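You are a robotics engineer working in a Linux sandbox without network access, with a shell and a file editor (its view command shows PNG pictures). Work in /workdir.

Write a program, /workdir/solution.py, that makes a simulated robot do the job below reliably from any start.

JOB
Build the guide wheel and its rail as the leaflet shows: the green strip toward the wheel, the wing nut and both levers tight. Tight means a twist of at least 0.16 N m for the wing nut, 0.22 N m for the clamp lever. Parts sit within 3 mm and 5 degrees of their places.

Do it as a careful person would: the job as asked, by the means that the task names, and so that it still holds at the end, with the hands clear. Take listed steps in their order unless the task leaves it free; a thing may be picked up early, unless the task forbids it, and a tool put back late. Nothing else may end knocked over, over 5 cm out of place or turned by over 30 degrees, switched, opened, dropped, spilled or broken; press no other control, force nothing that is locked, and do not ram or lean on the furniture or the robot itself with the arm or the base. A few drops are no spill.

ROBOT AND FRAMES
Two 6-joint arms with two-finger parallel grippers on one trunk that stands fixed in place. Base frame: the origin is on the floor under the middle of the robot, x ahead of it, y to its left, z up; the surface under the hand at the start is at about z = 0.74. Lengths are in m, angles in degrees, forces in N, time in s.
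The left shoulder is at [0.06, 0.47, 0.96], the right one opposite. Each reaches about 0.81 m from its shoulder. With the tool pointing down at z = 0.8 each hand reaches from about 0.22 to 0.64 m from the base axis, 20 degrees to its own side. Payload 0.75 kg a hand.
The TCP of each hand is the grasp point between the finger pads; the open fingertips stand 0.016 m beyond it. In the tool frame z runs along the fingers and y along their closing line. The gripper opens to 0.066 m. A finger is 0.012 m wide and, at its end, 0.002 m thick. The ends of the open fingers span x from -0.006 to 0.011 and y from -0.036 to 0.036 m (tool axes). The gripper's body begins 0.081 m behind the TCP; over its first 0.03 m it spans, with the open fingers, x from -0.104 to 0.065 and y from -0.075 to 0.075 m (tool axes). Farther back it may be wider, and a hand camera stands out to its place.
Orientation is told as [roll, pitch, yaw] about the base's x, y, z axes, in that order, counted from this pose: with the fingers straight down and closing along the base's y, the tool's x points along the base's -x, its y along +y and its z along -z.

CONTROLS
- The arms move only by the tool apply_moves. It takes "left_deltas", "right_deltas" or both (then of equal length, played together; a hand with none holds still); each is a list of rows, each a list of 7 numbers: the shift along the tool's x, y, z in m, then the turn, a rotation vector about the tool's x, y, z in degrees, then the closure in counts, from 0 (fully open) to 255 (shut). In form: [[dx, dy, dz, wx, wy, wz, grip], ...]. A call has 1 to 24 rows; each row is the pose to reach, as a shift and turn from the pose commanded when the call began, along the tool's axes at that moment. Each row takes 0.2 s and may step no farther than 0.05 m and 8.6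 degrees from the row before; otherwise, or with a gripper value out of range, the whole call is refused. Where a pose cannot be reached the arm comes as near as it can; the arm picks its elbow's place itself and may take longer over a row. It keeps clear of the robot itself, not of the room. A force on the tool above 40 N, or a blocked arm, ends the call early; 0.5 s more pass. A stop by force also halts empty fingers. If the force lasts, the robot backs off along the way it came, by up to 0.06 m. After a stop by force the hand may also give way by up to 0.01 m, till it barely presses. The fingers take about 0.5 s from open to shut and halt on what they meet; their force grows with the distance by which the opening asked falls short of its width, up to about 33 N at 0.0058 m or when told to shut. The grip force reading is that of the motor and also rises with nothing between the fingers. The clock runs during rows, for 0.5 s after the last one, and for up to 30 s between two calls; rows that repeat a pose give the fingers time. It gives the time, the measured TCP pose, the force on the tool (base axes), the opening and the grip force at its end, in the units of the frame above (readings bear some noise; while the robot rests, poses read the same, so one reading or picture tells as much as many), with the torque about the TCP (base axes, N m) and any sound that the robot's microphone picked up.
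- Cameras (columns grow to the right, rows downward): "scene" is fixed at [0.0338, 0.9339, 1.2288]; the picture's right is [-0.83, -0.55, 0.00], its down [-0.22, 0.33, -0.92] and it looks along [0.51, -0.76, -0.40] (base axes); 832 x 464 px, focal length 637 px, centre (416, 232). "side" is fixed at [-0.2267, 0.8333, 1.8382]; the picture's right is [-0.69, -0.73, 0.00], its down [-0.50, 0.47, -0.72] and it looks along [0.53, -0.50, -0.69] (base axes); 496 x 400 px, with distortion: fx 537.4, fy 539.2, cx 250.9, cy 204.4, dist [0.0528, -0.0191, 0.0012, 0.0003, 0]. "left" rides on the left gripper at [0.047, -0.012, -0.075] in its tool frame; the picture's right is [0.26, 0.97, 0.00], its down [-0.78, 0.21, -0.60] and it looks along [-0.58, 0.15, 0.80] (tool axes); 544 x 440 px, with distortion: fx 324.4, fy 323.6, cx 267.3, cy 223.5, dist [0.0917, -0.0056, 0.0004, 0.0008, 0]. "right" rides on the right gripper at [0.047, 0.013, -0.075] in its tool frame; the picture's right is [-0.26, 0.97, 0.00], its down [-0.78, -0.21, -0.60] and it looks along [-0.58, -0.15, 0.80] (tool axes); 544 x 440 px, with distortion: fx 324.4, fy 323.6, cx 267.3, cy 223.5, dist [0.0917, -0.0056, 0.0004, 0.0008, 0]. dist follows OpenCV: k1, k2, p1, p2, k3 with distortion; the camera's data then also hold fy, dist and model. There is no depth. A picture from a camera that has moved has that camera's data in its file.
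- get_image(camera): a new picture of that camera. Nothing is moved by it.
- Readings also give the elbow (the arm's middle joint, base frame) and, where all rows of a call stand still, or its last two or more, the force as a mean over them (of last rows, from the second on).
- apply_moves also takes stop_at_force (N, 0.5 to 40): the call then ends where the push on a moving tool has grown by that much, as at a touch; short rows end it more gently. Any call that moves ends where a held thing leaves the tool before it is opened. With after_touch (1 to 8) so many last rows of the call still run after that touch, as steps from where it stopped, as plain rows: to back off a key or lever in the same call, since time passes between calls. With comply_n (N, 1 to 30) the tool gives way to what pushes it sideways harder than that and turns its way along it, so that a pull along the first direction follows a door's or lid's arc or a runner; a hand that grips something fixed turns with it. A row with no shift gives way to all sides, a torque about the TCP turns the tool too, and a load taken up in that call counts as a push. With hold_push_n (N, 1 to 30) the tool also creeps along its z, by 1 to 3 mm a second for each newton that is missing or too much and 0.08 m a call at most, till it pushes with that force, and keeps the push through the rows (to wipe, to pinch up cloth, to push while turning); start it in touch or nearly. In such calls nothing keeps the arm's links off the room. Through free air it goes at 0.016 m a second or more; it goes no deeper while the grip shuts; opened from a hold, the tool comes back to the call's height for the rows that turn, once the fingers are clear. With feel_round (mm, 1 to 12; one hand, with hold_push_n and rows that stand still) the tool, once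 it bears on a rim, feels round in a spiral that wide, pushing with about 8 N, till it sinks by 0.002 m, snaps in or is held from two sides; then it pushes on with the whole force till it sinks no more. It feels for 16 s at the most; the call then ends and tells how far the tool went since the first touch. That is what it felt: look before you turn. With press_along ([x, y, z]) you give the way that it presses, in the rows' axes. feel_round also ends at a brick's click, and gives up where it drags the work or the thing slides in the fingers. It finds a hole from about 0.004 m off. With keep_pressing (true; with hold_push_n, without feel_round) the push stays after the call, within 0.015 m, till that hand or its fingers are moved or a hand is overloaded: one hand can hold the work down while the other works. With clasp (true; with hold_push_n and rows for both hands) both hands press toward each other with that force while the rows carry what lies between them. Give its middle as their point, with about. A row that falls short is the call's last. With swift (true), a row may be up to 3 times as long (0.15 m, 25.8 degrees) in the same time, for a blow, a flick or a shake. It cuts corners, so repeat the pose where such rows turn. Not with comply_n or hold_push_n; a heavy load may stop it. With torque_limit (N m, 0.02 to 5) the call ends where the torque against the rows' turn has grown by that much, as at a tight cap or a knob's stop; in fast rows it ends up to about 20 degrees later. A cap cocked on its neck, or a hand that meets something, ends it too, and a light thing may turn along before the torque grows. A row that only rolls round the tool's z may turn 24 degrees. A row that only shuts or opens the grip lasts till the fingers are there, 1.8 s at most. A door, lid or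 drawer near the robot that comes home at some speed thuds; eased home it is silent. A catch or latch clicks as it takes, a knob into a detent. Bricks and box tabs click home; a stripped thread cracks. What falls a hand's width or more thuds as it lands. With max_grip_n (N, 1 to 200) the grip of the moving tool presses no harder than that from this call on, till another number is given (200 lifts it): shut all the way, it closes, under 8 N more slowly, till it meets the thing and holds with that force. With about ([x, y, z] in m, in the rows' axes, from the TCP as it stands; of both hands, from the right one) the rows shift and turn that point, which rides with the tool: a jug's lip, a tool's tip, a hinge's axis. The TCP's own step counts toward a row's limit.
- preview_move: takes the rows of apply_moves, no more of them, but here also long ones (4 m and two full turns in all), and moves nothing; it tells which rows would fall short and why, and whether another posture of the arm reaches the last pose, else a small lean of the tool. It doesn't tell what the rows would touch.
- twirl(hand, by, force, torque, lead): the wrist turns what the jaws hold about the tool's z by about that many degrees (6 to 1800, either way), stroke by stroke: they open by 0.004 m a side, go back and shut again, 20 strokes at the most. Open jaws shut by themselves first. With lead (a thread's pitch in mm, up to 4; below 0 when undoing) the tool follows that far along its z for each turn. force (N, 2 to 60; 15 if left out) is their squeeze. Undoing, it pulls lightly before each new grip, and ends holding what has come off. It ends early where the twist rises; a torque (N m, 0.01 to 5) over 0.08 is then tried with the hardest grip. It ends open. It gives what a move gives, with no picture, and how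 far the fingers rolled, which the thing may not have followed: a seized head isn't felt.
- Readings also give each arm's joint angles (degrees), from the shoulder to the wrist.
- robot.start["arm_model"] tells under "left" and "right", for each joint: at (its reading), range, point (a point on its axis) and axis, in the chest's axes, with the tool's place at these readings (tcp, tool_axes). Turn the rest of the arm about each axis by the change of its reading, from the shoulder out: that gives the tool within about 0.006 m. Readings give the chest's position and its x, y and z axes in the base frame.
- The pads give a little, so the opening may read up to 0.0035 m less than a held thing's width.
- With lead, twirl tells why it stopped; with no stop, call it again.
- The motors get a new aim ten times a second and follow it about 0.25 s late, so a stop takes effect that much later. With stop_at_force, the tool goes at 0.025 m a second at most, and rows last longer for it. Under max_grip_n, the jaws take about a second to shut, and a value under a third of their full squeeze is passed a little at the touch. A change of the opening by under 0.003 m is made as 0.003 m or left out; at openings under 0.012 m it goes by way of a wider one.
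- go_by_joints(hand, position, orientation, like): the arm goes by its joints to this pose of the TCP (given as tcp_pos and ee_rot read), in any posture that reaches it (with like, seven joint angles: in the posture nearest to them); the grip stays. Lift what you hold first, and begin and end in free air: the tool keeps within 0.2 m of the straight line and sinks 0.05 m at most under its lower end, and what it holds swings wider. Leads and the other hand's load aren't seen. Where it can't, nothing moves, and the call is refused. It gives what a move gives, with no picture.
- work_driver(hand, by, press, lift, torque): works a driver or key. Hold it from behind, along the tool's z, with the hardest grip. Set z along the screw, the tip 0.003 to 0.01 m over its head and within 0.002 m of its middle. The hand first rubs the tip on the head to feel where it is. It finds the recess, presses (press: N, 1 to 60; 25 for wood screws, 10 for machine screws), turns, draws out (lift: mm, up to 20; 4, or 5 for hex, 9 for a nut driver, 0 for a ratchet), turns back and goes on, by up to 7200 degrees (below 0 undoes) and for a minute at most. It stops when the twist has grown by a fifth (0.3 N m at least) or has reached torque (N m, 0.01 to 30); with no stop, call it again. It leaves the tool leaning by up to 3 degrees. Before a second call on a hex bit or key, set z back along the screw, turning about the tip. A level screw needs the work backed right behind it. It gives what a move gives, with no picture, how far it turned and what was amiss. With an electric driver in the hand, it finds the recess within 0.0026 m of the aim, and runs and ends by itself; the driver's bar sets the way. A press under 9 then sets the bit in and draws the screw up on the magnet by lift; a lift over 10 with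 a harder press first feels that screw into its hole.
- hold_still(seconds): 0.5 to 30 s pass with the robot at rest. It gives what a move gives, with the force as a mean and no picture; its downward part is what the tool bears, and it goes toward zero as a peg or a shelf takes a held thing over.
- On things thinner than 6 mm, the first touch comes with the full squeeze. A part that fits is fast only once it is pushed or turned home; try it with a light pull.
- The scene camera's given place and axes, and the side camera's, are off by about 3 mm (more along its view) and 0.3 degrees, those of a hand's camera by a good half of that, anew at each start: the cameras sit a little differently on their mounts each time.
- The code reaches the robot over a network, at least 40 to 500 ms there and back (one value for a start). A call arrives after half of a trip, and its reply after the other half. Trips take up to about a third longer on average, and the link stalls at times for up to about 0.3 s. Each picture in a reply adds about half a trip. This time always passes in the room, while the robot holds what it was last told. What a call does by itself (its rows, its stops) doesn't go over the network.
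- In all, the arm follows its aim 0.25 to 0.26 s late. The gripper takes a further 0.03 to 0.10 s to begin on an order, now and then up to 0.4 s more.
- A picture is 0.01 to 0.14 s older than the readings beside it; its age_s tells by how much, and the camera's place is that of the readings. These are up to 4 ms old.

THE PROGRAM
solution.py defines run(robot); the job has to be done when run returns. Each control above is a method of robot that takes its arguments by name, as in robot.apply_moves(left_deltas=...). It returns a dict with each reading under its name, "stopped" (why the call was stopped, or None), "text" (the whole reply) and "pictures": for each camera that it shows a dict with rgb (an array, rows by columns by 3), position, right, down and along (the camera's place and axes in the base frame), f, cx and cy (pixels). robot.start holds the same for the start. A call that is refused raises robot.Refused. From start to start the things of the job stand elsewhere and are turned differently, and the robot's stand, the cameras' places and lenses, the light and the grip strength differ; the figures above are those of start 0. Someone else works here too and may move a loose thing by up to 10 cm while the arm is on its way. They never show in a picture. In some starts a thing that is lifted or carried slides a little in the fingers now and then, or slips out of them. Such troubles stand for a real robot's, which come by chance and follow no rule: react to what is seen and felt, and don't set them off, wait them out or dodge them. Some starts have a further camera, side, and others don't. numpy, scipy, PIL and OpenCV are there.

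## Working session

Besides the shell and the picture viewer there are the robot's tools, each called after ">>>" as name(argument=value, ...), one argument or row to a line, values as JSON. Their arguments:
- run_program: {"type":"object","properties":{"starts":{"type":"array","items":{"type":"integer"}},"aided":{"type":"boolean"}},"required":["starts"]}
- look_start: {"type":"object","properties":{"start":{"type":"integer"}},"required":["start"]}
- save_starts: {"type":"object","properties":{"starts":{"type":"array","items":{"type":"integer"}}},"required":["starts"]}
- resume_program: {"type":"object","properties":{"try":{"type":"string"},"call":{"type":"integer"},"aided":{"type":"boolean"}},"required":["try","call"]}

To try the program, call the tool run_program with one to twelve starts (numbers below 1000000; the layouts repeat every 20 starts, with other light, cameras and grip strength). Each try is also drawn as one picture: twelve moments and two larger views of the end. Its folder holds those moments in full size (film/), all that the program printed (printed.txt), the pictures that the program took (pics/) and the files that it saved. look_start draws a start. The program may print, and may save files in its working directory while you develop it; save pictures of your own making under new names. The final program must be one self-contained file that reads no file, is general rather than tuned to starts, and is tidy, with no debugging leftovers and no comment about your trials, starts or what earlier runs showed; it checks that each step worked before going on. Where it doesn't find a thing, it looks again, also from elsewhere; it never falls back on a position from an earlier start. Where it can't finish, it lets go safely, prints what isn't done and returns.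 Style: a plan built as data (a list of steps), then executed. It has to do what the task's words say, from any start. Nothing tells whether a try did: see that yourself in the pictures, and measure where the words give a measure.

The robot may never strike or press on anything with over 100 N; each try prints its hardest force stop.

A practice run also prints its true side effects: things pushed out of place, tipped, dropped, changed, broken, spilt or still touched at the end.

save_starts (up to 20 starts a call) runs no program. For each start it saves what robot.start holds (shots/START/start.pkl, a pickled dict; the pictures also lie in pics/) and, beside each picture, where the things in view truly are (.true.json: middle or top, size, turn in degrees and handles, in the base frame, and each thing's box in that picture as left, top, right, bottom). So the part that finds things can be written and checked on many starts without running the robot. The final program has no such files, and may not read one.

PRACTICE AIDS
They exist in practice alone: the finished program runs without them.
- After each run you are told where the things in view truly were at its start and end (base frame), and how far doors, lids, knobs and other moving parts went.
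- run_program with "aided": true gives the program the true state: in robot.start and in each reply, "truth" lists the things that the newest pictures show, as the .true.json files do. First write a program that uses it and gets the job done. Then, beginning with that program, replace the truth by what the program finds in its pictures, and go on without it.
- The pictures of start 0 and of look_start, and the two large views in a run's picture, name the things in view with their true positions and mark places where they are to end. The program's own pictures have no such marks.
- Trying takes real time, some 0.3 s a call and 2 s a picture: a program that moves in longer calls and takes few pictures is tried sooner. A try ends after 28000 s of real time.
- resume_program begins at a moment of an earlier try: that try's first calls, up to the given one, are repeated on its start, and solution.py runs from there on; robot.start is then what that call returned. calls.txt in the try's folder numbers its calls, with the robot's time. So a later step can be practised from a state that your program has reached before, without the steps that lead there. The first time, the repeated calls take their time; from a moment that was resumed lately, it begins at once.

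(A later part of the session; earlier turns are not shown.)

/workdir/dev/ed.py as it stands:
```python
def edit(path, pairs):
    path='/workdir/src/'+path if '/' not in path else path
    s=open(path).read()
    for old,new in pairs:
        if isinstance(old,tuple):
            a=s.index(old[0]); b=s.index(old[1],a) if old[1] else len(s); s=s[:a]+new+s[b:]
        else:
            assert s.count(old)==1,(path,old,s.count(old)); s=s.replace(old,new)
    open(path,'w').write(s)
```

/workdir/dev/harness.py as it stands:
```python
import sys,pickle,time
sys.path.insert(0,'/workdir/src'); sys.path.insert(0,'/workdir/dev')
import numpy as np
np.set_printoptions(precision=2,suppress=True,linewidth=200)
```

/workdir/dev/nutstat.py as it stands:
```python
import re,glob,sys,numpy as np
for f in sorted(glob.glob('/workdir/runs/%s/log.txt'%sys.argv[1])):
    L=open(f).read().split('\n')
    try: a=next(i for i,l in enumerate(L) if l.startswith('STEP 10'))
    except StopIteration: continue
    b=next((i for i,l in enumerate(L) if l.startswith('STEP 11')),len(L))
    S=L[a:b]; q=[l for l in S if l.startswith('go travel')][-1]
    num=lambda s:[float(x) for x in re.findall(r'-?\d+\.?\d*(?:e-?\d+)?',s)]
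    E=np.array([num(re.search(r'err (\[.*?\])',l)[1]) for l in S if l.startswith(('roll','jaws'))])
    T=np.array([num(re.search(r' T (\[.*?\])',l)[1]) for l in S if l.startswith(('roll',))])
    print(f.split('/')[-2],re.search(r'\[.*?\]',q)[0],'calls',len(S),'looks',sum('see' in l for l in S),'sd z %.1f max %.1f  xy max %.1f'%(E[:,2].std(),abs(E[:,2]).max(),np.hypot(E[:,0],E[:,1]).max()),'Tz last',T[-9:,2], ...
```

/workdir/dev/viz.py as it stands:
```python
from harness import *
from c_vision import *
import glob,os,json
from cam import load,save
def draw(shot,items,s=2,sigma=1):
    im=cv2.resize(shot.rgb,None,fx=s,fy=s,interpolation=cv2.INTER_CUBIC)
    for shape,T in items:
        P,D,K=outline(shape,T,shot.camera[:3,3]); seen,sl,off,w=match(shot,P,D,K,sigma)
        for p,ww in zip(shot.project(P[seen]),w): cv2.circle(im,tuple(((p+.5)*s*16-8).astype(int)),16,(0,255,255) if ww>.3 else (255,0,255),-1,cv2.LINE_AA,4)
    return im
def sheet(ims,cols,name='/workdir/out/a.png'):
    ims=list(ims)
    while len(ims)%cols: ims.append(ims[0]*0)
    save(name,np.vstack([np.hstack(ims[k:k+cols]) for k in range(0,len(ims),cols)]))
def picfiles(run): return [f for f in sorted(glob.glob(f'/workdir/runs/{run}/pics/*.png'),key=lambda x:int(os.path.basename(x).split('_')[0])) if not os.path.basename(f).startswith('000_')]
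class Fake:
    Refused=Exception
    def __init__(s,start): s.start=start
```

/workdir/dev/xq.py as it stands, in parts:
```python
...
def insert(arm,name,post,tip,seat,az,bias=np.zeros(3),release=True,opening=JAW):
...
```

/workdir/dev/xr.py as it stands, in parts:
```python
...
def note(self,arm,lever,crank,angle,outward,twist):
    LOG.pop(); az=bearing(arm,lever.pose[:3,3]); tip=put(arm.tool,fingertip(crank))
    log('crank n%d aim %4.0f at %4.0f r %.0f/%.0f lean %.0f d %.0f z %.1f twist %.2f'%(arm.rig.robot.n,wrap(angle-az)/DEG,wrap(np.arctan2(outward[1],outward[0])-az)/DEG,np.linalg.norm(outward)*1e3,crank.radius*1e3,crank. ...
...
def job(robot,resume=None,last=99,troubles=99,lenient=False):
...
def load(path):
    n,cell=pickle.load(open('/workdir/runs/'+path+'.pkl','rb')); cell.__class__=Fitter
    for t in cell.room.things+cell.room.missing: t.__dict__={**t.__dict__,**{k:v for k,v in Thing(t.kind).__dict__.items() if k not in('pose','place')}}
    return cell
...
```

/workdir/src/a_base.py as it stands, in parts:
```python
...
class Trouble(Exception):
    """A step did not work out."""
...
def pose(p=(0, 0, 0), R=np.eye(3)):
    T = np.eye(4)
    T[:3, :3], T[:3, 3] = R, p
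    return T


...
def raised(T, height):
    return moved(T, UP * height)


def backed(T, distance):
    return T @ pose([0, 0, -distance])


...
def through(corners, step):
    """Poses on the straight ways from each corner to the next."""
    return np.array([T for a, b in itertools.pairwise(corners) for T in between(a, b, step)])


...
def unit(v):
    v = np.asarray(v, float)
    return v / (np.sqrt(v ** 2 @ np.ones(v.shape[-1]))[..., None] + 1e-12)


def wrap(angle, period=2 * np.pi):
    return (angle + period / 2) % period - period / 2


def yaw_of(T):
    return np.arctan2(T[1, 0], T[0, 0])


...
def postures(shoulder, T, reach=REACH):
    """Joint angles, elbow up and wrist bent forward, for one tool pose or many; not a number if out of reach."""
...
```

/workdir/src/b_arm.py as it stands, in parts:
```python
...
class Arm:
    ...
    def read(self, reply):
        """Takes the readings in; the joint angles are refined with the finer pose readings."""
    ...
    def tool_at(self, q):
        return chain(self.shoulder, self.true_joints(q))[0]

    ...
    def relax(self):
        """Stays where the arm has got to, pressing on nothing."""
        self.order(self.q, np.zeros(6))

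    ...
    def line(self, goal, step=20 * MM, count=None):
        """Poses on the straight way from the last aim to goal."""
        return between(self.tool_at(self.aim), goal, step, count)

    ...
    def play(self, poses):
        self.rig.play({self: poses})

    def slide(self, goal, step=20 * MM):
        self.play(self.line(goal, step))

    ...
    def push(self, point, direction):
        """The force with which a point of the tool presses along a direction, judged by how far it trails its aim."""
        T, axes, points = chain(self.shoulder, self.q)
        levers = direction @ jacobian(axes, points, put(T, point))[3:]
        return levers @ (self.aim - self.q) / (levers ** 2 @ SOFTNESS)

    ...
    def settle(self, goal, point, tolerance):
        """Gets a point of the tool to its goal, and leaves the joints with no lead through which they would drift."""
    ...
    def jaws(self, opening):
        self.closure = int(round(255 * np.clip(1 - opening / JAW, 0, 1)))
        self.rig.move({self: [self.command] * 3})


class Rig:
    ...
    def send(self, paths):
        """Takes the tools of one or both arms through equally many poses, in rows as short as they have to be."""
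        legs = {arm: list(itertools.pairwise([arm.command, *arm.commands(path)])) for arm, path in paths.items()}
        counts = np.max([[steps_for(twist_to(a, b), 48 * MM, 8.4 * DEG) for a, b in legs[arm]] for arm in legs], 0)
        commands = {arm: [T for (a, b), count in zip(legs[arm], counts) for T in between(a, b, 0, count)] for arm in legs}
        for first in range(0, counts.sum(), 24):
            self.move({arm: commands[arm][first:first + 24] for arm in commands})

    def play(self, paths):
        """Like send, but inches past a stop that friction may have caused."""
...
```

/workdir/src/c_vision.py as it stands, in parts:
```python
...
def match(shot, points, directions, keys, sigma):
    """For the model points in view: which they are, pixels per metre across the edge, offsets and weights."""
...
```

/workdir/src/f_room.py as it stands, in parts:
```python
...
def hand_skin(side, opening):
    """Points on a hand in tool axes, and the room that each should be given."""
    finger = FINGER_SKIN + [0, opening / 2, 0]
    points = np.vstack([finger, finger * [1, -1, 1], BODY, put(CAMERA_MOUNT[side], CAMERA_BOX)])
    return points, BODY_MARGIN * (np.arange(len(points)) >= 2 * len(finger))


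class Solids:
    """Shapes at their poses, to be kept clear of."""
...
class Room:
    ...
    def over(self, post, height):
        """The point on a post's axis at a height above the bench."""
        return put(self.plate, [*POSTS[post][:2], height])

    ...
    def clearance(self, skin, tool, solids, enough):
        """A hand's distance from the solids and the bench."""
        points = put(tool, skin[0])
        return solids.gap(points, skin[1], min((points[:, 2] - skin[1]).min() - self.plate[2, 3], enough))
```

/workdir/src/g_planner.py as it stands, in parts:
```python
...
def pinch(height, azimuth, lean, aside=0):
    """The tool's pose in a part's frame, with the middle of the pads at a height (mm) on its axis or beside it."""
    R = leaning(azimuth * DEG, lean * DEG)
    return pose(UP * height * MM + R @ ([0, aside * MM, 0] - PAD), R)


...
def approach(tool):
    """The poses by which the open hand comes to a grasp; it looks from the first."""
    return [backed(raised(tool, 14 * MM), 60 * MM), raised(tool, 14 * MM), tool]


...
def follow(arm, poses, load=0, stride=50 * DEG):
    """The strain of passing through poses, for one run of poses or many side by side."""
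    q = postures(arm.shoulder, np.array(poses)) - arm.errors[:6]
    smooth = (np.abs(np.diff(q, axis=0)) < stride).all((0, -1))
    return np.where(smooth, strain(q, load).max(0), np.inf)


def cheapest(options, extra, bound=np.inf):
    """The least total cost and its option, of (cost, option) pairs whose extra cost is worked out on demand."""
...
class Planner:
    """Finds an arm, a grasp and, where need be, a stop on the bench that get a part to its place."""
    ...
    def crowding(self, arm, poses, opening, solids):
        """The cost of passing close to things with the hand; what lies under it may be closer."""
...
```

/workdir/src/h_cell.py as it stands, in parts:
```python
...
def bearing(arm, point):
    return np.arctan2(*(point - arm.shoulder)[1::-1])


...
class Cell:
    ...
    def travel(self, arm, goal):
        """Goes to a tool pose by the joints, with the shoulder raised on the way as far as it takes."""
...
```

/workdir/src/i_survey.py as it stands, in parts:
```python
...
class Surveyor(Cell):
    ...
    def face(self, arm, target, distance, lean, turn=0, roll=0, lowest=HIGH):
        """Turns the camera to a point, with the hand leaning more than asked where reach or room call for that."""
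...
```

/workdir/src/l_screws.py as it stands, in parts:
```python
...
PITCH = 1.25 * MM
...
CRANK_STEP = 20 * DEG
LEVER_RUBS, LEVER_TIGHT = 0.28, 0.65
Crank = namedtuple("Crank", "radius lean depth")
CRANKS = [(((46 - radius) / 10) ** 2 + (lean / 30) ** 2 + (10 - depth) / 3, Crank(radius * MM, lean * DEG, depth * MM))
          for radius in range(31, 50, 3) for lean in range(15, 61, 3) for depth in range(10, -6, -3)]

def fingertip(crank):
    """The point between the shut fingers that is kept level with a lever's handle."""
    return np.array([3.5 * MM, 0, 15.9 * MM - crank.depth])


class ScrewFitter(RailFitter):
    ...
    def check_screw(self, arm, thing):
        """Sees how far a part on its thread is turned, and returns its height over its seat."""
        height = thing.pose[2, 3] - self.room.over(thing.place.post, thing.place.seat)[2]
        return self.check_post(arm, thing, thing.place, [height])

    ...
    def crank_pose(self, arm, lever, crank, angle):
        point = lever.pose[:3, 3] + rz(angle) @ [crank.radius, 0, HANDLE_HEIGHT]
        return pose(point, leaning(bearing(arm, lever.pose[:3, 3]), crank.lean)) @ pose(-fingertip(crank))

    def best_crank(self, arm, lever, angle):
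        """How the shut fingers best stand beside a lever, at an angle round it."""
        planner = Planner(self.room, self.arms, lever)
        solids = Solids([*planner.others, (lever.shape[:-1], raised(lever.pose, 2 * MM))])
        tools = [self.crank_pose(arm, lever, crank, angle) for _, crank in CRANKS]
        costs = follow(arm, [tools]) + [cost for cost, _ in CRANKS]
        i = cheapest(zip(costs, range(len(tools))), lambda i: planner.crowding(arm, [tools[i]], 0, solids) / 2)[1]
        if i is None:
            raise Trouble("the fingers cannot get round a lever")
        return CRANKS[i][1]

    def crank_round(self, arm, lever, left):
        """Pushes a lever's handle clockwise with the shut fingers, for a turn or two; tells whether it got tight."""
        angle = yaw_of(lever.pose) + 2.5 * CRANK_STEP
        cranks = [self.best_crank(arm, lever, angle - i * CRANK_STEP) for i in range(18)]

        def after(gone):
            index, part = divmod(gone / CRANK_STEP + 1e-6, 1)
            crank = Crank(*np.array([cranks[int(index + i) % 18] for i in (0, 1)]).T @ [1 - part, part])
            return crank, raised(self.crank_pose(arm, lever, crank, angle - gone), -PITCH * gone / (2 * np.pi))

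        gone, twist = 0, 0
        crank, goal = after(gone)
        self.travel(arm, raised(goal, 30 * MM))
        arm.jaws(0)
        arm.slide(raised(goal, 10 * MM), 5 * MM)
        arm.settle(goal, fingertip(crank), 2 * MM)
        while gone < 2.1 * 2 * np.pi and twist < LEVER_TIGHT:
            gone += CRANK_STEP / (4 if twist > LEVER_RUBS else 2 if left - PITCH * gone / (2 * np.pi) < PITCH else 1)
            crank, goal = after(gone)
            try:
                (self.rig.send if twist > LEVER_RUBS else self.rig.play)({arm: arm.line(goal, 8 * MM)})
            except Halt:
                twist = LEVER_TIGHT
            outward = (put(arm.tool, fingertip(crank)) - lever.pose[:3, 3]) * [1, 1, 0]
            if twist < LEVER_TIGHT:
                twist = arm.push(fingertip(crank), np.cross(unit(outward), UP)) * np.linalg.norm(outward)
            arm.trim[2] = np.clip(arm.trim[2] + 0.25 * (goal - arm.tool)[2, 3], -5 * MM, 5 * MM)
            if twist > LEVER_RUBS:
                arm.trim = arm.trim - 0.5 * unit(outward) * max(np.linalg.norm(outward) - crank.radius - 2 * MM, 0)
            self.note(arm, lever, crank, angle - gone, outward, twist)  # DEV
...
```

```bash
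cd /workdir; python3 dev/nutstat.py '055_*'; f() { sed 's/  */ /g; s/stopped \(in row [0-9]* \)\?(\(left\|right\) hand): the force on the tool passed[^<]*/\1FORCE /; s/ sd \[[^]]*\]//; s/ w 0\.0/ w/; s/tcp \[[^]]*\] //; s/ t[0-9]* / /; s/ F \[[^]]*\]//' | cut -c1-110; }; grep "see" runs/055_start200/log.txt | sed 's/.* at //' | cut -c1-32 | tr '\n' ';'; echo; tail -34 runs/055_start200/log.txt | f
cat > solution.py <<'E'
import sys; sys.path.insert(0,'/workdir/dev')
from xr import *
def run(robot): job(robot,resume='051_start208/s15',last=16,troubles=2)
E
```

```text
055_start200 [-43.  48. -45.   0.  68.  -3.] calls 227 looks 15 sd z 1.8 max 6.2  xy max 4.7 Tz last [0.07 0.15 0.31 0.34 0.59 0.69 1.1  0.03 0.02] 0 0
[525.8  45.8 863.9] yaw -41;[525.8  45.4 863.8] yaw -41;[525.4  45.8 864.2] yaw 24 #3 of;[525.5  45.8 863.3] yaw 23;[525.7  46.  862.6] yaw 26;[525.5  45.7 862.2] yaw 24;[525.4  45.7 861.4] yaw 24;[525.5  45.7 860.9] yaw 26;[525.6  45.8 860.3] yaw 25;[525.7  45.6 859.4] yaw 24;[525.3  46.  859.5] yaw 24;[525.4  45.9 858.4] yaw 22;[525.8  45.5 857.5] yaw 25;[525.4  45.8 857.2] yaw 25;[525.2  45.7 856.9] yaw 169 #5 o;
roll l n685 err [-2.8 -3.8 0.8] [-0.2 0. 0. ] T [0.0, 0.01, 0.07] w299 
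roll l n686 err [-2.4 -3.4 0.7] [-0.1 -0. -0.1] T [0.2, 0.11, 0.05] w299 
roll l n687 err [-1.9 -2.5 0.3] [-0.2 0. 0.4] T [-0.3, -0.14, -0.02] w298 
roll l n688 err [-1.9 -2. 0.2] [-0.1 0. 0.4] T [-0.22, -0.26, 0.03] w296 
roll l n689 err [-1.5 -1.8 0.1] [-0.2 0.2 0.3] T [-0.03, 0.01, 0.03] w296 
roll l n690 err [-1. -1.4 -0.6] [-0.2 0. 0.3] T [0.17, 0.22, 0.04] w299 
roll l n691 err [-1.2 -0.8 0. ] [-0.1 0.1 0.5] T [0.12, 0.11, 0.03] w299 
roll l n692 err [ 0. -0.2 -0.6] [-0.3 -0. 0.7] T [-0.04, -0.03, 0.02] w301 
roll l n693 err [0.7 0.1 0.8] [-0.2 -0.1 0.7] T [-0.15, 0.01, 0.04] w298 
roll l n694 err [0.9 0. 1. ] [-0.2 -0.2 0.3] T [0.14, 0.15, 0.05] w298 
roll l n695 err [0.7 0.1 0.5] [-0. -0.3 -0.4] T [0.09, 0.04, 0.01] w296 
jaws l n696 err [1.1 0.6 0.6] [-0. -0.4 0.2] T [-0.19, -0.06, -0.02] w656 
roll l n697 err [0.2 0.6 1.8] [ 0.1 -0.2 -0.5] T [0.24, 0.14, 0.0] w656 
settle l n698 err [ 0.3 -0.2 0.4] [-0.2 -0.1 0. ] T [0.31, 0.18, 0.0] w656 
go relax l n699 [-43. 51. -45. 0. 65. -3.] [0.53 0.03 0.9 ] |F| 12 
 see 13 s13 post nut 0.46/124 [ 0. 0.2 -0.3] [-0.2 -0.6 -0.3] at [525.4 45.8 857.2] yaw 25
roll l n702 err [-0.9 0.1 -2.2] [ 0.1 0.2 -0.4] T [-0.15, -0.11, -0.01] w656 
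jaws l n703 err [-1. -0.4 -1.7] [-0.1 0.2 -0.3] T [0.15, 0.05, -0.04] w296 
roll l n704 err [-1.1 0.3 -1.3] [0.1 0.3 0.1] T [-0.21, -0.15, 0.04] w296 
roll l n705 err [-0.6 0.3 -0.8] [0.1 0.2 0.3] T [0.17, 0.33, 0.0] w296 
roll l n706 err [-0.6 -0.7 -0.4] [-0.1 0.1 0.8] T [0.03, 0.16, 0.05] w298 
roll l n707 err [-1.5 -3.3 0.1] [-0.5 0.1 0.3] T [0.13, 0.22, 0.07] w299 
roll l n708 err [-2.4 -4. 0.4] [-0.5 0.2 1.1] T [0.04, 0.07, 0.15] w314 
roll l n709 err [-2.9 -3.3 -0.3] [-0.6 0.5 1.8] T [-0.35, -0.06, 0.31] w32 
roll l n710 err [-3. -3.1 -0.2] [-0.6 0.6 2. ] T [-0.28, -0.1, 0.34] w318 
roll l n711 err [-3.2 -2.9 -0.2] [-0.9 1. 3.6] T [-0.34, -0.22, 0.59] w322 
roll l n712 err [-3.5 -2.4 -0.2] [-0.9 1.2 4. ] T [-0.46, -0.02, 0.69] w331 
roll l n713 err [-3.2 -2.3 -0.4] [-1.5 1.7 6.4] T [0.06, 0.24, 1.1] w333 
roll l n714 err [-2.8 -2.5 0.7] [-0. 0.2 -0.1] T [-0.19, -0.32, 0.03] w307 
jaws l n715 err [-0.6 -0.7 2. ] [-0.1 0.1 -0.1] T [-0.03, -0.06, -0.01] w658 
roll l n716 err [ 0.1 -0.5 0.5] [ 0. -0.2 -0.4] T [0.05, 0.11, 0.02] w658 
turn_nut l n717 err [-2.3 1.1 -3.7] [ 0.5 0.5 -0. ] T [-0.26, -0.21, -0.01] w658 
 see 14 s14 post nut 0.52/102 [ 0.1 -0. 144.2] [-0.4 -0.7 -0.3] at [525.2 45.7 856.9] yaw 169 #5 of [27 30 23 
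checkpoint s10 720
```

>>> resume_program(
  try="051_start208",
  call=1465,
)

```text
start 208: the program ran to its end; ended at 2545 s after 615 calls; force stops 9, the hardest at 40 N; side effects: none; picture: runs/056_start208/film.png
truly, at the start (base frame, m): bronze bush middle [0.371, -0.316, 0.747], turned 131.0 degrees; wheel disc middle [0.514, 0.172, 0.765], turned -91.0 degrees; wheel tyre middle [0.701, 0.26, 0.758], turned 41.0 degrees; wheel hub middle [0.532, 0.4, 0.759], turned -24.0 degrees; ball bearing middle [0.367, -0.404, 0.748], turned 31.0 degrees; black spacer middle [0.41, 0.005, 0.746], turned -166.0 degrees; guide rail middle [0.565, -0.344, 0.748], turned -6.0 degrees; post sleeve middle [0.406, -0.542, 0.761], turned -64.0 degrees; post sleeve middle [0.621, -0.437, 0.761], turned -30.0 degrees; wing nut middle [0.416, 0.311, 0.752], turned 1.0 degrees; clamp lever middle [0.691, -0.261, 0.752], turned 113.0 degrees; clamp lever middle [0.598, -0.573, 0.752], turned 94.0 degrees
truly, at the end (base frame, m): bronze bush middle [0.53, -0.11, 0.771], turned -111.0 degrees; wheel disc middle [0.53, -0.11, 0.803], turned 175.0 degrees; wheel tyre middle [0.531, -0.11, 0.799], turned 49.0 degrees; wheel hub middle [0.531, -0.11, 0.816], turned -109.0 degrees; ball bearing middle [0.53, -0.11, 0.836], turned 162.0 degrees; black spacer middle [0.53, -0.11, 0.85], turned -179.0 degrees; guide rail middle [0.631, -0.111, 0.8], turned -90.0 degrees; post sleeve middle [0.634, -0.225, 0.771], turned 59.0 degrees; post sleeve middle [0.635, 0.005, 0.771], turned -55.0 degrees; wing nut middle [0.53, -0.11, 0.869], turned -110.0 degrees; clamp lever middle [0.488, -0.411, 0.753], turned 174.0 degrees; clamp lever middle [0.656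, 0.014, 0.829], turned 23.0 degrees; leaflet middle [0.884, -0.054, 0.873], turned -96.0 degrees
tighten the left lever: a lever does not get tight on its seat
done
```

```bash
cd /workdir; grep -E "see|TROUB" runs/056_start208/log.txt | sed 's/.* at //' | cut -c1-32 | tr '\n' ';'; echo; grep -c STOP runs/056_start208/log.txt; python3 - <<'E'
import re
L=open('/workdir/runs/056_start208/log.txt').read().split('\n')
row=[]
for l in L:
    if ' see ' in l: print(' '.join(row)); row=[]; print('SEE',re.search(r'at \[.*yaw -?\d+',l)[0])
    m=re.match(r'crank n\d+ aim +(-?\d+) at +(-?\d+) r (\d+)/(\d+) lean (\d+) d (-?\d+) z (\S+) twist (\S+)',l)
    if m and -60<int(m[1])<65: row.append('%s>%s r%s z%.0f t%.1f|'%(m[1],m[2],m[3],float(m[7]),float(m[8])))
    elif m and row and row[-1]!='\n': row.append('\n')
    if 'STOP' in l: row.append('STOP')
E
```

```text
[636.    7.2 814.1] yaw 41;[635.9   7.  814.1] yaw -19 #10 ;[636.3   6.9 813.9] yaw -21;[635.9   7.  813.9] yaw -24;[635.9   7.  813.8] yaw -26;[636.    7.  811.4] yaw -17;[636.1   7.1 811.6] yaw -21;[636.    7.4 811.7] yaw -32;[635.8   7.1 809. ] yaw -17 #1 o;[636.    6.9 808.9] yaw -20;TROUBLE n1801 tighten the left l;[636.    7.  809.1] yaw -20;[635.8   7.2 808.9] yaw -35 #11 ;[635.9   7.1 807.7] yaw -16 #1 o;[635.7   7.2 807.9] yaw -28;[636.    7.  806.9] yaw 29 #2 of;[635.7   7.  806.7] yaw 23;
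4

SEE at [636.    7.2 814.1] yaw 41
50>54 r48 z0 t0.1| 30>36 r47 z-0 t0.1| 10>32 r44 z-0 t0.3| 5>32 r42 z0 t0.4| 0>32 r41 z-0 t0.4| -5>34 r40 z-2 t0.5| -10>36 r40 z-4 t0.6| -15>36 r40 z-4 t0.7|
SEE at [635.9   7.  814.1] yaw -19
50>52 r43 z-1 t0.0| 30>34 r42 z-5 t0.1| 10>33 r42 z-3 t0.3| 5>34 r42 z-3 t0.4| 0>34 r41 z-3 t0.5| -5>35 r42 z-4 t0.5| -10>36 r41 z-4 t0.6| -15>36 r40 z-4 t0.7|
SEE at [636.3   6.9 813.9] yaw -21
48>50 r42 z-4 t0.0| 28>30 r44 z-0 t0.0| 8>32 r42 z-0 t0.3| 3>30 r42 z-0 t0.4| -2>30 r42 z-0 t0.4| -7>31 r42 z0 t0.5| -12>32 r40 z-0 t0.5| -17>33 r39 z-1 t0.6| -22>33 r38 z-1 t0.7|
SEE at [635.9   7.  813.9] yaw -24
45>43 r41 z-1 t-0.0| 25>29 r43 z-0 t0.1| 5>28 r41 z1 t0.3| -0>28 r41 z1 t0.3| -5>28 r41 z2 t0.4| -10>29 r40 z2 t0.5| -15>29 r40 z2 t0.5| -20>29 r40 z1 t0.6| -25>30 r39 z1 t0.7|
SEE at [635.9   7.  813.8] yaw -26
43>43 r42 z-1 t0.0| 23>27 r44 z0 t0.1| 3>25 r41 z2 t0.3| -17>5 r41 z4 t0.3| -37>-19 r38 z4 t0.2| -57>-42 r34 z12 t0.3| 
 58>60 r46 z-2 t0.1| 38>45 r46 z-4 t0.2| 18>30 r45 z-1 t0.2| -2>23 r44 z2 t0.3| -7>14 r41 z3 t0.2| -27>-12 r40 z4 t0.2| -47>-22 r35 z7 t0.3| -52>-24 r32 z9 t0.3| -57>-27 r30 z11 t0.3| 
 63>66 r46 z-2 t0.1| 43>49 r47 z-0 t0.2| 23>32 r43 z-1 t0.2|
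SEE at [636.    7.  811.4] yaw -17
52>50 r42 z-0 t-0.0| 32>33 r42 z-1 t0.0| 12>33 r42 z-1 t0.3| 7>32 r42 z-1 t0.3| 2>32 r42 z-1 t0.4| -3>34 r41 z-2 t0.5| -8>34 r40 z-2 t0.5| -13>34 r40 z-2 t0.6| -18>34 r39 z-2 t0.7|
SEE at [636.1   7.1 811.6] yaw -21
48>49 r42 z-1 t0.0| 28>31 r43 z-2 t0.1| 8>32 r42 z-1 t0.3| 3>32 r42 z-1 t0.4| -2>32 r42 z-1 t0.5| -7>33 r40 z-2 t0.5| -12>33 r40 z-2 t0.6| -17>34 r40 z-2 t0.6| -22>34 r39 z-1 t0.7|
SEE at [636.    7.4 811.7] yaw -32
36>35 r41 z0 t-0.0| 16>28 r38 z-1 t0.1| -4>23 r38 z1 t0.3| -9>14 r39 z2 t0.2| -29>-4 r38 z3 t0.3| -49>-25 r33 z6 t0.3| 
 61>65 r47 z-2 t0.2| 41>50 r48 z-5 t0.2| 21>30 r42 z2 t0.1| 1>24 r41 z3 t0.3| -19>-1 r41 z3 t0.2| -39>-21 r38 z4 t0.2| -59>-34 r31 z9 t0.3| 
 61>62 r45 z-1 t0.0| 41>47 r45 z-2 t0.1| 21>30 r42 z4 t0.1| 1>2 r40 z2 t0.0|
SEE at [635.8   7.1 809. ] yaw -17
52>50 r42 z1 t-0.0| 32>32 r44 z-2 t0.0| 12>32 r44 z-1 t0.3| 7>33 r42 z0 t0.3| 2>32 r42 z-0 t0.4| -3>33 r41 z-1 t0.5| -8>34 r40 z-2 t0.6| -13>35 r40 z-3 t0.6| -18>36 r39 z-3 t0.7|
SEE at [636.    6.9 808.9] yaw -20
49>48 r42 z-1 t-0.0| 29>31 r44 z-2 t0.0| 9>33 r42 z-2 t0.3| 4>33 r42 z-2 t0.4| -1>35 r42 z-4 t0.5| -6>35 r41 z-4 t0.6| -11>36 r40 z-4 t0.6| -16>36 r40 z-4 t0.7|
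SEE at [636.    7.  809.1] yaw -20
49>49 r43 z3 t-0.0| 29>31 r43 z-0 t0.0| 9>31 r42 z-1 t0.3| 4>19 r40 z6 t0.2| -16>-20 r40 z5 t-0.0| -36>-41 r45 z-0 t-0.1| -56>-60 r44 z-3 t-0.1| 
 64>65 r43 z1 t0.1| 54>55 r42 z2 t0.0| 44>44 r40 z-2 t0.0| 34>32 r40 z-2 t-0.0| 24>30 r41 z-3 t0.1| 14>30 r41 z-4 t0.2| 4>31 r41 z-3 t0.4| -1>31 r40 z-3 t0.4| -6>31 r40 z-3 t0.5| -11>32 r40 z-3 t0.5| -16>32 r40 z-3 t0.6| -21>32 r40 z-3 t0.7|
SEE at [635.8   7.2 808.9] yaw -35
33>31 r43 z2 t-0.1| 13>25 r39 z0 t0.1| -7>24 r39 z0 t0.3| -12>21 r39 z1 t0.4| -17>15 r39 z1 t0.3| -22>5 r39 z1 t0.3| -27>1 r39 z2 t0.3| -32>-3 r39 z2 t0.3| -37>-14 r38 z4 t0.3| -57>-27 r30 z8 t0.3| 
 63>65 r46 z-1 t0.1| 53>57 r46 z-2 t0.1| 43>40 r46 z10 t-0.1| 33>30 r46 z6 t-0.1| 23>21 r42 z6 t-0.0| 13>10 r37 z3 t-0.0| 3>10 r38 z3 t0.1| -7>9 r38 z3 t0.2| -17>3 r39 z2 t0.2| -27>-12 r40 z-1 t0.2| -37>-37 r42 z-4 t-0.0| -47>-48 r42 z-5 t-0.0| -57>-56 r42 z-5 t0.0| 
 63>66 r43 z-3 t0.1| 53>56 r42 z-3 t0.1| 43>45 r41 z-6 t0.0| 33>35 r44 z-1 t0.0| 23>34 r43 z-4 t0.2| 13>34 r43 z-4 t0.3|
SEE at [635.9   7.1 807.7] yaw -16
62>64 r44 z0 t0.1| 52>53 r43 z1 t0.0| 42>45 r43 z-3 t0.1| 32>33 r44 z7 t0.0| 22>31 r42 z-0 t0.1| 12>30 r42 z0 t0.2| 2>30 r42 z0 t0.4| -3>30 r42 z1 t0.4| -8>29 r42 z1 t0.5| -13>29 r42 z1 t0.5| -18>29 r42 z1 t0.6| -23>29 r41 z1 t0.7|
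SEE at [635.7   7.2 807.9] yaw -28
51>50 r42 z1 t-0.0| 41>40 r42 z-0 t-0.0| 31>31 r41 z0 t0.0| 21>27 r41 z-0 t0.1| 11>27 r42 z-0 t0.2| 1>27 r41 z0 t0.3| -4>19 r41 z2 t0.3| -9>19 r41 z2 t0.3| -14>2 r41 z5 t0.2| -24>-1 r40 z5 t0.3| -29>-9 r39 z5 t0.2| -39>-15 r37 z6 t0.3| -44>-17 r35 z8 t0.3| -49>-19 r33 z9 t0.3| -54>-21 r30 z11 t0.3| -59>-23 r28 z12 t0.3| 
 STOP 

SEE at [636.    7.  806.9] yaw 29
STOP 
 STOP 
 STOP 

SEE at [635.7   7.  806.7] yaw 23
```

```bash
cd /workdir; cat > dev/far.py <<'E'
import re,glob,sys,numpy as np
for f in sorted(glob.glob('/workdir/runs/%s/log.txt'%sys.argv[1])):
    L=open(f).read().split('\n')
    for st,sh in ((16,.47),(18,-.47)):
        a=[i for i,l in enumerate(L) if l.startswith('STEP %d'%st)]
        if not a: continue
        a=a[0]; b=next((i for i,l in enumerate(L) if i>a and l.startswith('STEP')),len(L)); S=L[a:b]
        see=[[float(x) for x in re.search(r'at \[(.*?)\] yaw',l)[1].split()]+[float(re.search(r'yaw (-?\d+)',l)[1])] for l in S if ' see ' in l]
        if not see: continue
        x,y=see[0][0]/1e3-.06,see[0][1]/1e3-sh; az=np.degrees(np.arctan2(y,x))
        C=np.array([[float(v) for v in m.groups()] for l in S if (m:=re.match(r'crank n\d+ aim +(-?\d+) at +(-?\d+) r (\d+)/(\d+) lean (\d+) d (-?\d+) z (\S+) twist (\S+)',l))]).reshape(-1,8)
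        F=C[abs(C[:,0])<25]
        print(f.split('/')[-2][-9:],st,'d %.3f'%np.hypot(x,y),'far r/lean/d',np.median(F[:,3:6],0) if len(F) else '','lag %d'%(F[:,1]-F[:,0]).max() if len(F) else '','z %.0f..%.0f'%(F[:,6].min(),F[:,6].max()) if len(F) else '',' '.join('%.1f/%.0f'%(s[2]-800,(s[3]-az+180)%360-180) for s in see),'stops',sum('STOP' in l for l in S))
E
python3 dev/far.py '051_*' | sort -k4 | cut -c1-190
```

```text
_start211 18 d 0.560 far r/lean/d [46. 15. 10.] lag 11 z -5..0 13.0/139 10.7/129 8.2/120 5.5/61 5.1/128 5.3/126 stops 3
_start207 16 d 0.564 far r/lean/d [46. 15. 10.] lag 34 z -4..0 16.4/16 14.4/14 12.0/9 9.0/24 9.0/19 9.1/18 stops 0
_start202 16 d 0.566 far r/lean/d [46. 15. 10.] lag 32 z -3..-0 17.2/33 15.1/26 12.6/21 10.0/31 10.0/28 9.9/27 stops 0
_start213 18 d 0.590 far r/lean/d [46. 15. 10.] lag 10 z -3..-0 13.0/134 10.9/127 8.3/117 6.1/8 5.9/126 6.1/123 stops 3
_start214 16 d 0.590 far r/lean/d [46. 15. 10.] lag 36 z -2..2 15.3/19 12.9/13 10.1/7 7.6/26 7.4/23 7.4/23 stops 0
_start213 16 d 0.596 far r/lean/d [46. 16. 10.] lag 35 z -4..3 14.6/20 12.6/14 9.6/10 6.9/26 7.0/24 7.0/23 stops 0
_start203 18 d 0.602 far r/lean/d [46. 18. 10.] lag 10 z -4..3 15.4/134 12.8/125 10.5/115 8.1/123 8.2/120 stops 2
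_start202 18 d 0.615 far r/lean/d [43. 21. 10.] lag 16 z -6..2 15.8/123 13.3/112 10.7/100 8.8/111 8.0/108 stops 2
_start207 18 d 0.622 far r/lean/d [46. 24. 10.] lag 11 z -10..2 15.5/121 12.9/109 10.1/99 7.8/52 7.9/107 7.5/105 stops 3
_start211 16 d 0.625 far r/lean/d [46. 24. 10.] lag 16 z -7..3 13.3/140 11.0/131 8.0/120 5.7/124 4.9/117 5.2/115 stops 3
_start218 18 d 0.627 far r/lean/d [43. 24. 10.] lag 13 z -2..2 13.9/117 11.0/106 8.1/95 5.8/105 5.4/101 stops 2
_start205 18 d 0.627 far r/lean/d [43. 24. 10.] lag 17 z -3..1 16.8/124 12.8/119 10.4/112 8.0/122 7.6/114 7.7/112 stops 4
_start210 18 d 0.629 far r/lean/d [43.5 24.  10. ] lag 14 z -2..3 14.5/120 11.4/108 8.6/100 6.3/108 6.3/104 stops 2
_start210 16 d 0.634 far r/lean/d [46. 27. 10.] lag 28 z -1..5 13.7/40 11.1/34 8.4/27 6.2/38 6.1/34 6.3/33 stops 3
_start205 16 d 0.636 far r/lean/d [46. 27. 10.] lag 29 z -1..5 14.1/38 11.9/28 9.0/20 6.5/33 6.9/32 6.7/32 stops 4
_start218 16 d 0.638 far r/lean/d [43. 27. 10.] lag 29 z -2..3 14.3/37 11.9/24 9.7/19 7.1/32 7.0/31 7.2/31 stops 5
_start200 16 d 0.647 far r/lean/d [46. 30. 10.] lag 16 z -4..4 15.7/116 13.2/106 10.8/96 7.9/108 7.9/101 stops 3
_start203 16 d 0.669 far r/lean/d [44.5 37.  10. ] lag 14 z -1..15 14.4/42 11.8/35 9.6/22 7.0/111 7.0/39 6.8/36 stops 0
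_start201 18 d 0.681 far r/lean/d [46. 42. 10.] lag 14 z -3..4 17.1/118 14.3/109 11.7/98 9.3/98 9.1/77 9.0/76 stops 2
_start201 16 d 0.688 far r/lean/d [46. 45. 10.] lag 13 z -2..7 17.3/104 15.2/93 12.6/84 10.5/85 10.3/83 9.8/81 stops 2
_start214 18 d 0.690 far r/lean/d [44.5 45.  10. ] lag 17 z -1..6 14.6/54 12.0/42 9.8/33 6.9/46 6.9/45 stops 2
_start200 18 d 0.700 far r/lean/d [43. 48. 10.] lag 28 z -1..6 15.9/52 13.5/41 11.0/20 8.5/43 8.3/42 stops 0
_start208 16 d 0.739 far r/lean/d [40. 57. -5.] lag 47 z -7..22 13.9/80 13.5/23 13.0/-42 12.4/24 12.2/19 12.1/17 10.9/15 8.6/26 8.6/15 8.3/-5 stops 0
```

```bash
cd /workdir; python3 - <<'E'
import sys; sys.path.insert(0,'dev')
from ed import edit
s=open('src/l_screws.py').read()
i=s.index("    def best_crank(")
s=s[:i]+'''    def best_crank(self, arm, lever, angle):
        """How the shut fingers best stand beside a lever at an angle round it, if they can."""
        planner = Planner(self.room, self.arms, lever)
        solids = Solids([*planner.others, (lever.shape[:-1], raised(lever.pose, 5 * MM))])
        tools = [self.crank_pose(arm, lever, crank, angle) for _, crank in CRANKS]
        costs = follow(arm, [tools]) + [cost for cost, _ in CRANKS]
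        i = cheapest(zip(costs, range(len(tools))), lambda i: planner.crowding(arm, [tools[i]], 0, solids) / 2)[1]
        return None if i is None else CRANKS[i][1]

    def crank_round(self, arm, lever, angle, cranks, left):
        """Pushes a lever's handle clockwise from an angle on, for two turns at most; tells whether it got tight."""
        def after(gone):
            index, part = divmod(gone / CRANK_STEP + 1e-6, 1)
            crank = Crank(*np.array([cranks[int(min(index + i, len(cranks) - 1))] for i in (0, 1)]).T @ [1 - part, part])
            return crank, raised(self.crank_pose(arm, lever, crank, angle - gone), -PITCH * gone / (2 * np.pi))

        gone, twist, end = 0, 0, (len(cranks) - 1) * CRANK_STEP
        crank, goal = after(gone)
        self.travel(arm, raised(goal, 30 * MM))
        arm.jaws(0)
        arm.slide(raised(goal, 10 * MM), 5 * MM)
        arm.settle(goal, fingertip(crank), 2 * MM)
        while gone < end - DEG and twist < LEVER_TIGHT:
            step = CRANK_STEP / (4 if twist > LEVER_RUBS else 2 if left - PITCH * gone / (2 * np.pi) < PITCH else 1)
            gone = min(gone + step, end)
            crank, goal = after(gone)
            try:
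                (self.rig.send if twist > LEVER_RUBS else self.rig.play)({arm: arm.line(goal, 8 * MM)})
            except Halt:
                twist = LEVER_TIGHT
            outward = (put(arm.tool, fingertip(crank)) - lever.pose[:3, 3]) * [1, 1, 0]
            if twist < LEVER_TIGHT:
                twist = arm.push(fingertip(crank), np.cross(unit(outward), UP)) * np.linalg.norm(outward)
            arm.trim[2] = np.clip(arm.trim[2] + 0.25 * (goal - arm.tool)[2, 3], -3 * MM, 3 * MM)
            if twist > LEVER_RUBS:
                arm.trim = arm.trim - 0.5 * unit(outward) * max(np.linalg.norm(outward) - crank.radius - 2 * MM, 0)
            self.note(arm, lever, crank, angle - gone, outward, twist)  # DEV
        trailing = wrap(np.arctan2(outward[1], outward[0]) - (angle - gone))
        arm.slide(after(max(gone - trailing - CRANK_STEP / 2, 0))[1], 8 * MM)
        arm.slide(raised(arm.tool_at(arm.aim), 30 * MM), 10 * MM)
        arm.jaws(JAW)
        return twist >= LEVER_TIGHT

    def swing_round(self, arm, lever, angle):
        """Turns a lever by about an angle, pinching its body and swinging the hand round it time after time."""
        planner, azimuth = Planner(self.room, self.arms, lever), bearing(arm, lever.pose[:3, 3]) / DEG
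        swings = [(half, [pose(lever.pose[:3, 3]) @ pinch(21, azimuth + turn, lean) for turn in np.linspace(half, -half, 7)])
                  for half in (10, 15, 20, 25) for lean in range(30, 70, 3)]
        swing = cheapest([(follow(arm, way) - half / 8, (half, way)) for half, way in swings],
                         lambda swing: planner.crowding(arm, swing[1], PINCH_OPENING, planner.solids))[1]
        if swing is None:
            raise Trouble("the fingers cannot get at a lever")
        half, way = swing
        self.travel(arm, approach(way[0])[0])
        arm.jaws(PINCH_OPENING)
        arm.play(through(approach(way[0]), 10 * MM))
        for _ in range(int(np.ceil(angle / (2 * half * DEG)))):
            arm.settle(way[0], PAD, 2 * MM)
            arm.jaws(0)
            with contextlib.suppress(Halt):
                self.rig.send({arm: way[1:]})
            arm.relax()
            arm.jaws(PINCH_OPENING)
            arm.play(way[::-1])
        arm.play(through(approach(way[0])[::-1], 10 * MM))
        arm.jaws(JAW)

    def turn_lever(self, place):
        """Turns a lever till it is on its seat and a further hard push no longer turns it."""
        lever, arm, pushes = self.room.at(place), self.arms[place.post], 0
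        for _ in range(24):
            self.face(arm, lever.pose[:3, 3] + UP * 25 * MM, 0.17, 15, lowest=0)
            before = yaw_of(lever.pose)
            left = self.check_screw(arm, lever)
            if left < HOME and pushes > 1 and abs(wrap(yaw_of(lever.pose) - before)) < 12 * DEG:
                return
            angle = yaw_of(lever.pose) + 2.5 * CRANK_STEP
            cranks = [self.best_crank(arm, lever, angle - i * CRANK_STEP) for i in range(18)]
            if gaps := [i for i in range(6) if cranks[i] is None]:
                self.swing_round(arm, lever, (gaps[-1] + 1) * CRANK_STEP)
                pushes += 1
            else:
                run = list(itertools.takewhile(bool, (cranks * 3)[:39]))
                pushes = pushes + 1 if self.crank_round(arm, lever, angle, run, left) else 0
        raise Trouble("a lever does not get tight on its seat")
'''
s=s.replace("for depth in range(10, -6, -3)]","for depth in (10, 7, 4)]").replace("LEVER_RUBS, LEVER_TIGHT = 0.28, 0.65","LEVER_RUBS, LEVER_TIGHT = 0.28, 0.65\nPINCH_OPENING = 46 * MM")
open('src/l_screws.py','w').write(s)
E
cat > dev/q2.py <<'E'
from xr import *
for run,st,side in (('051_start208','s15','left'),('051_start200','s17','right'),('051_start201','s15','left'),('047_start59','s15','left'),('047_start59','s17','right'),('051_start203','s15','left')):
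    try: c=load(run+'/'+st)
    except Exception as e: print(run,e); continue
    arm=c.arms[side]; lever=c.room.at(LEVERS[side=='right']); az=bearing(arm,lever.pose[:3,3]); t=time.time()
    cr=[c.best_crank(arm,lever,az+a*DEG) for a in range(100,-101,-20)]
    print(run,side,'%.3f'%np.linalg.norm((lever.pose[:3,3]-arm.shoulder)[:2]),*['%.0f/%.0f/%.0f'%(k.radius/MM,k.lean/DEG,k.depth/MM) if k else '--' for k in cr],'%.1fs'%(time.time()-t))
    planner=Planner(c.room,c.arms,lever); azimuth=az/DEG
    swings = [((half,lean), [pose(lever.pose[:3, 3]) @ pinch(21, azimuth + turn, lean) for turn in np.linspace(half, -half, 7)]) for half in (10, 15, 20, 25) for lean in range(30, 70, 3)]
    r=cheapest([(follow(arm, way) - half[0] / 8, (half, way)) for half, way in swings], lambda swing: planner.crowding(arm, swing[1], PINCH_OPENING, planner.solids))
    print('   swing',r[0],r[1] and r[1][0],r[1] and (postures(arm.shoulder,np.array(r[1][1]))[::3]/DEG).round().tolist(),follow(arm,approach(r[1][1][0])))
E
cd dev; python3 q2.py
```

```text
051_start208 left 0.740 46/45/10 43/51/10 43/57/10 -- -- -- -- -- 43/57/10 43/51/10 46/45/10 0.5s
   swing -1.6706779105276253 (20, 54) [[-44.0, 65.0, -51.0, 42.0, 32.0, -53.0], [-39.0, 61.0, -42.0, 0.0, 17.0, -0.0], [-33.0, 65.0, -51.0, -42.0, 32.0, 53.0]] 0.8007436706244601
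051_start200 right 0.700 46/33/10 46/36/10 46/42/10 49/48/10 46/48/10 43/48/10 46/48/10 49/48/10 46/42/10 46/36/10 46/33/10 0.5s
   swing -3.0153702133274036 (25, 39) [[30.0, 62.0, -52.0, 25.0, 48.0, -42.0], [35.0, 57.0, -42.0, -0.0, 36.0, 0.0], [40.0, 62.0, -52.0, -25.0, 48.0, 42.0]] 0.12435360090970592
051_start201 left 0.688 46/27/10 46/33/10 43/36/10 49/42/10 46/45/10 46/45/10 46/45/10 49/42/10 43/36/10 46/33/10 46/27/10 0.6s
   swing -3.0650938050813807 (25, 33) [[-36.0, 62.0, -55.0, 19.0, 55.0, -36.0], [-32.0, 57.0, -46.0, 0.0, 46.0, 0.0], [-27.0, 62.0, -55.0, -19.0, 55.0, 36.0]] 0.05660346250260414
047_start59 left 0.703 46/33/10 46/39/10 46/42/10 49/48/10 46/48/10 49/51/10 46/48/10 49/48/10 46/42/10 46/39/10 46/33/10 0.5s
   swing -3.002061871700122 (25, 42) [[-42.0, 60.0, -47.0, 30.0, 43.0, -46.0], [-36.0, 55.0, -38.0, -0.0, 31.0, -0.0], [-30.0, 60.0, -47.0, -30.0, 43.0, 46.0]] 0.14224625254338086
047_start59 right 0.641 46/15/10 46/21/10 46/24/10 46/27/10 46/30/10 46/30/10 46/30/10 46/27/10 46/24/10 46/21/10 46/15/10 0.5s
   swing -3.0428006051761587 (25, 30) [[23.0, 49.0, -31.0, 20.0, 47.0, -40.0], [27.0, 47.0, -26.0, 0.0, 39.0, -0.0], [32.0, 49.0, -31.0, -20.0, 47.0, 40.0]] 0.044959062582605236
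051_start203 left 0.670 46/24/10 46/27/10 43/30/10 46/36/10 43/36/10 46/39/10 43/36/10 46/36/10 43/30/10 46/27/10 46/24/10 0.5s
   swing -3.068471442150799 (25, 30) [[-43.0, 58.0, -47.0, 18.0, 54.0, -36.0], [-38.0, 54.0, -40.0, -0.0, 46.0, 0.0], [-34.0, 58.0, -47.0, -18.0, 54.0, 36.0]] 0.04726939178097052
```

```bash
cd /workdir; python3 - <<'E'
s=open('src/l_screws.py').read()
i=s.index("    def swing_round(")
s=s[:i]+'''    def best_swing(self, arm, lever):
        """The poses through which the hand can best swing clockwise while it pinches a lever's body."""
        planner, azimuth = Planner(self.room, self.arms, lever), bearing(arm, lever.pose[:3, 3]) / DEG
        handle = Solids([(lever.shape[-1:], lever.pose)])
        swings = [((end - start) / 10, [pose(lever.pose[:3, 3]) @ pinch(16, azimuth + turn, lean)
                                        for turn in np.linspace(start, end, 7)])
                  for start in range(20, -1, -10) for end in range(-15, -31, -5) for lean in range(42, 64, 3)]
        way = cheapest([(follow(arm, way) + cost, way) for cost, way in swings],
                       lambda way: planner.crowding(arm, way, PINCH_OPENING, planner.solids)
                       + planner.crowding(arm, approach(way[0]), PINCH_OPENING, handle))[1]
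        if way is None:
            raise Trouble("the fingers cannot get at a lever")
        return way

    def swing(self, arm, lever):
        """Turns a lever on by its body, where its handle is out of reach; the fingers slip on one that is tight."""
        way = self.best_swing(arm, lever)
        self.travel(arm, approach(way[0])[0])
        arm.jaws(PINCH_OPENING)
        arm.play(through(approach(way[0]), 10 * MM))
        arm.settle(way[0], PAD, 2 * MM)
        arm.jaws(0)
        with contextlib.suppress(Halt):
            self.rig.send({arm: way[1:]})
        arm.relax()
        arm.jaws(PINCH_OPENING)
        arm.play(through([arm.tool, approach(arm.tool)[0]], 10 * MM))
        arm.jaws(JAW)

    def push_on(self, arm, lever, left):
        """Turns a lever on, by its handle if that can be followed for a good way; tells whether it pushed hard."""
        for lead in (2.5, 1.5):
            angle = yaw_of(lever.pose) + lead * CRANK_STEP
            cranks = list(itertools.takewhile(bool, (self.best_crank(arm, lever, angle - i * CRANK_STEP) for i in range(18))))
            if len(cranks) > 5:
                return self.crank_round(arm, lever, angle, (cranks * 3)[:39] if len(cranks) == 18 else cranks, left)
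        self.swing(arm, lever)
        return True

    def turn_lever(self, place):
        """Turns a lever till it is on its seat and a further hard push no longer turns it."""
        lever, arm, pushes = self.room.at(place), self.arms[place.post], 0
        for _ in range(40):
            self.face(arm, lever.pose[:3, 3] + UP * 25 * MM, 0.17, 15, lowest=0)
            before = yaw_of(lever.pose)
            left = self.check_screw(arm, lever)
            if left < HOME and pushes > 1 and abs(wrap(yaw_of(lever.pose) - before)) < 10 * DEG:
                return
            pushes = pushes + 1 if self.push_on(arm, lever, left) else 0
        raise Trouble("a lever does not get tight on its seat")
'''
open('src/l_screws.py','w').write(s)
E
cat > dev/q2.py <<'E'
from xr import *
c=load('051_start208/s15'); arm=c.arms['left']; lever=c.room.at(LEVERS[0]); az=bearing(arm,lever.pose[:3,3])
for z in (0,-7):
  for a in range(80,-101,-20):
    lever.pose=pose(c.room.over('left',.075+z*MM),rz(az+a*DEG)); t=time.time()
    try:
        w=c.best_swing(arm,lever); o=[round((np.arctan2(T[1,2],T[0,2])-az)/DEG) for T in (w[0],w[-1])],round(np.arccos(-w[0][2,2])/DEG),'%.1f'%follow(arm,w)
    except Trouble as e: o=e
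    print(z,a,o,'%.1fs'%(time.time()-t))
E
cd dev; python3 q2.py
```

```text
0 80 the fingers cannot get at a lever 0.2s
0 60 ([20, -20], 54, '1.0') 0.1s
0 40 ([20, -20], 54, '1.0') 0.1s
0 20 ([20, -20], 54, '1.0') 0.1s
0 0 ([20, -20], 54, '1.0') 0.1s
0 -20 ([20, -20], 54, '1.0') 0.1s
0 -40 ([0, -20], 54, '1.0') 0.2s
0 -60 the fingers cannot get at a lever 0.2s
0 -80 the fingers cannot get at a lever 0.2s
0 -100 the fingers cannot get at a lever 0.1s
-7 80 the fingers cannot get at a lever 0.2s
-7 60 ([20, -20], 54, '1.4') 0.1s
-7 40 ([20, -20], 54, '1.4') 0.1s
-7 20 ([20, -20], 54, '1.4') 0.1s
-7 0 ([20, -20], 54, '1.4') 0.1s
-7 -20 ([10, -15], 54, '0.6') 0.1s
-7 -40 ([0, -15], 54, '0.6') 0.1s
-7 -60 the fingers cannot get at a lever 0.2s
-7 -80 the fingers cannot get at a lever 0.2s
-7 -100 the fingers cannot get at a lever 0.2s
```

```bash
cd /workdir; cat > dev/q3.py <<'E'
from xr import *
c=load('051_start208/s15'); arm=c.arms['left']; lever=c.room.at(LEVERS[0]); az=bearing(arm,lever.pose[:3,3])
planner=Planner(c.room,c.arms,lever)
for z in (-7,):
 for h,b,lean in ((16,0,54),(13,0,54),(11,3,54),(9,4,54),(9,4,60),(11,3,60),(11,3,48)):
  o=[]
  for a in range(-40,-101,-10):
    lever.pose=pose(c.room.over('left',.075+z*MM),rz(az+a*DEG)); T=backed(pose(lever.pose[:3,3])@pinch(h,az/DEG,lean),b*MM)
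    o.append(c.room.clearance(hand_skin('left',.042),T,Solids([(lever.shape[-1:],lever.pose)]),.03)*1e3)
  W=[backed(pose(lever.pose[:3,3])@pinch(h,az/DEG+t,lean),b*MM) for t in (20,0,-20)]
  print(h,b,lean,np.round(o,1),'others',[round(c.room.clearance(hand_skin('left',.042),T,planner.solids,.03)*1e3,1) for T in W],[round(float(follow(arm,[T])),1) for T in W])
for a in range(-30,-71,-5):
  lever.pose=pose(c.room.over('left',.07),rz(az)); k=c.best_crank(arm,lever,az+a*DEG); print(a,k and np.round([k.radius/MM,k.lean/DEG,k.depth/MM]))
E
cd dev; python3 q3.py
```

```text
16 0 54 [ 9.3  7.2  4.8  2.5  0.7 -2.2 -2.2] others [np.float64(5.7), np.float64(5.7), np.float64(6.1)] [1.4, 0.6, 1.4]
13 0 54 [10.4  8.6  6.7  4.   1.1  0.2 -3.6] others [np.float64(2.7), np.float64(2.7), np.float64(3.1)] [1.5, 0.6, 1.6]
11 3 54 [11.8 10.2  8.3  6.3  3.3  1.1 -2.9] others [np.float64(2.5), np.float64(2.5), np.float64(2.9)] [1.1, 0.7, 1.2]
9 4 54 [12.9 11.5  9.8  7.3  4.6  2.5 -1.9] others [np.float64(1.0), np.float64(1.0), np.float64(1.4)] [1.1, 0.8, 1.1]
9 4 60 [14.2 13.  11.4  9.6  7.1  4.5  0.6] others [np.float64(1.2), np.float64(1.2), np.float64(1.6)] [0.8, 5.9, 0.8]
11 3 60 [13.  11.6  9.8  7.9  5.7  2.8 -0.2] others [np.float64(2.7), np.float64(2.7), np.float64(3.1)] [0.8, 5.6, 0.8]
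11 3 48 [10.6  8.9  6.8  4.   0.9 -0.2 -4.3] others [np.float64(2.3), np.float64(2.3), np.float64(2.7)] [4.3, 0.4, 4.3]
-30 None
-35 None
-40 None
-45 [46. 57.  4.]
-50 [46. 57.  4.]
-55 [46. 60. 10.]
-60 [43. 57. 10.]
-65 [43. 57. 10.]
-70 [43. 54. 10.]
```

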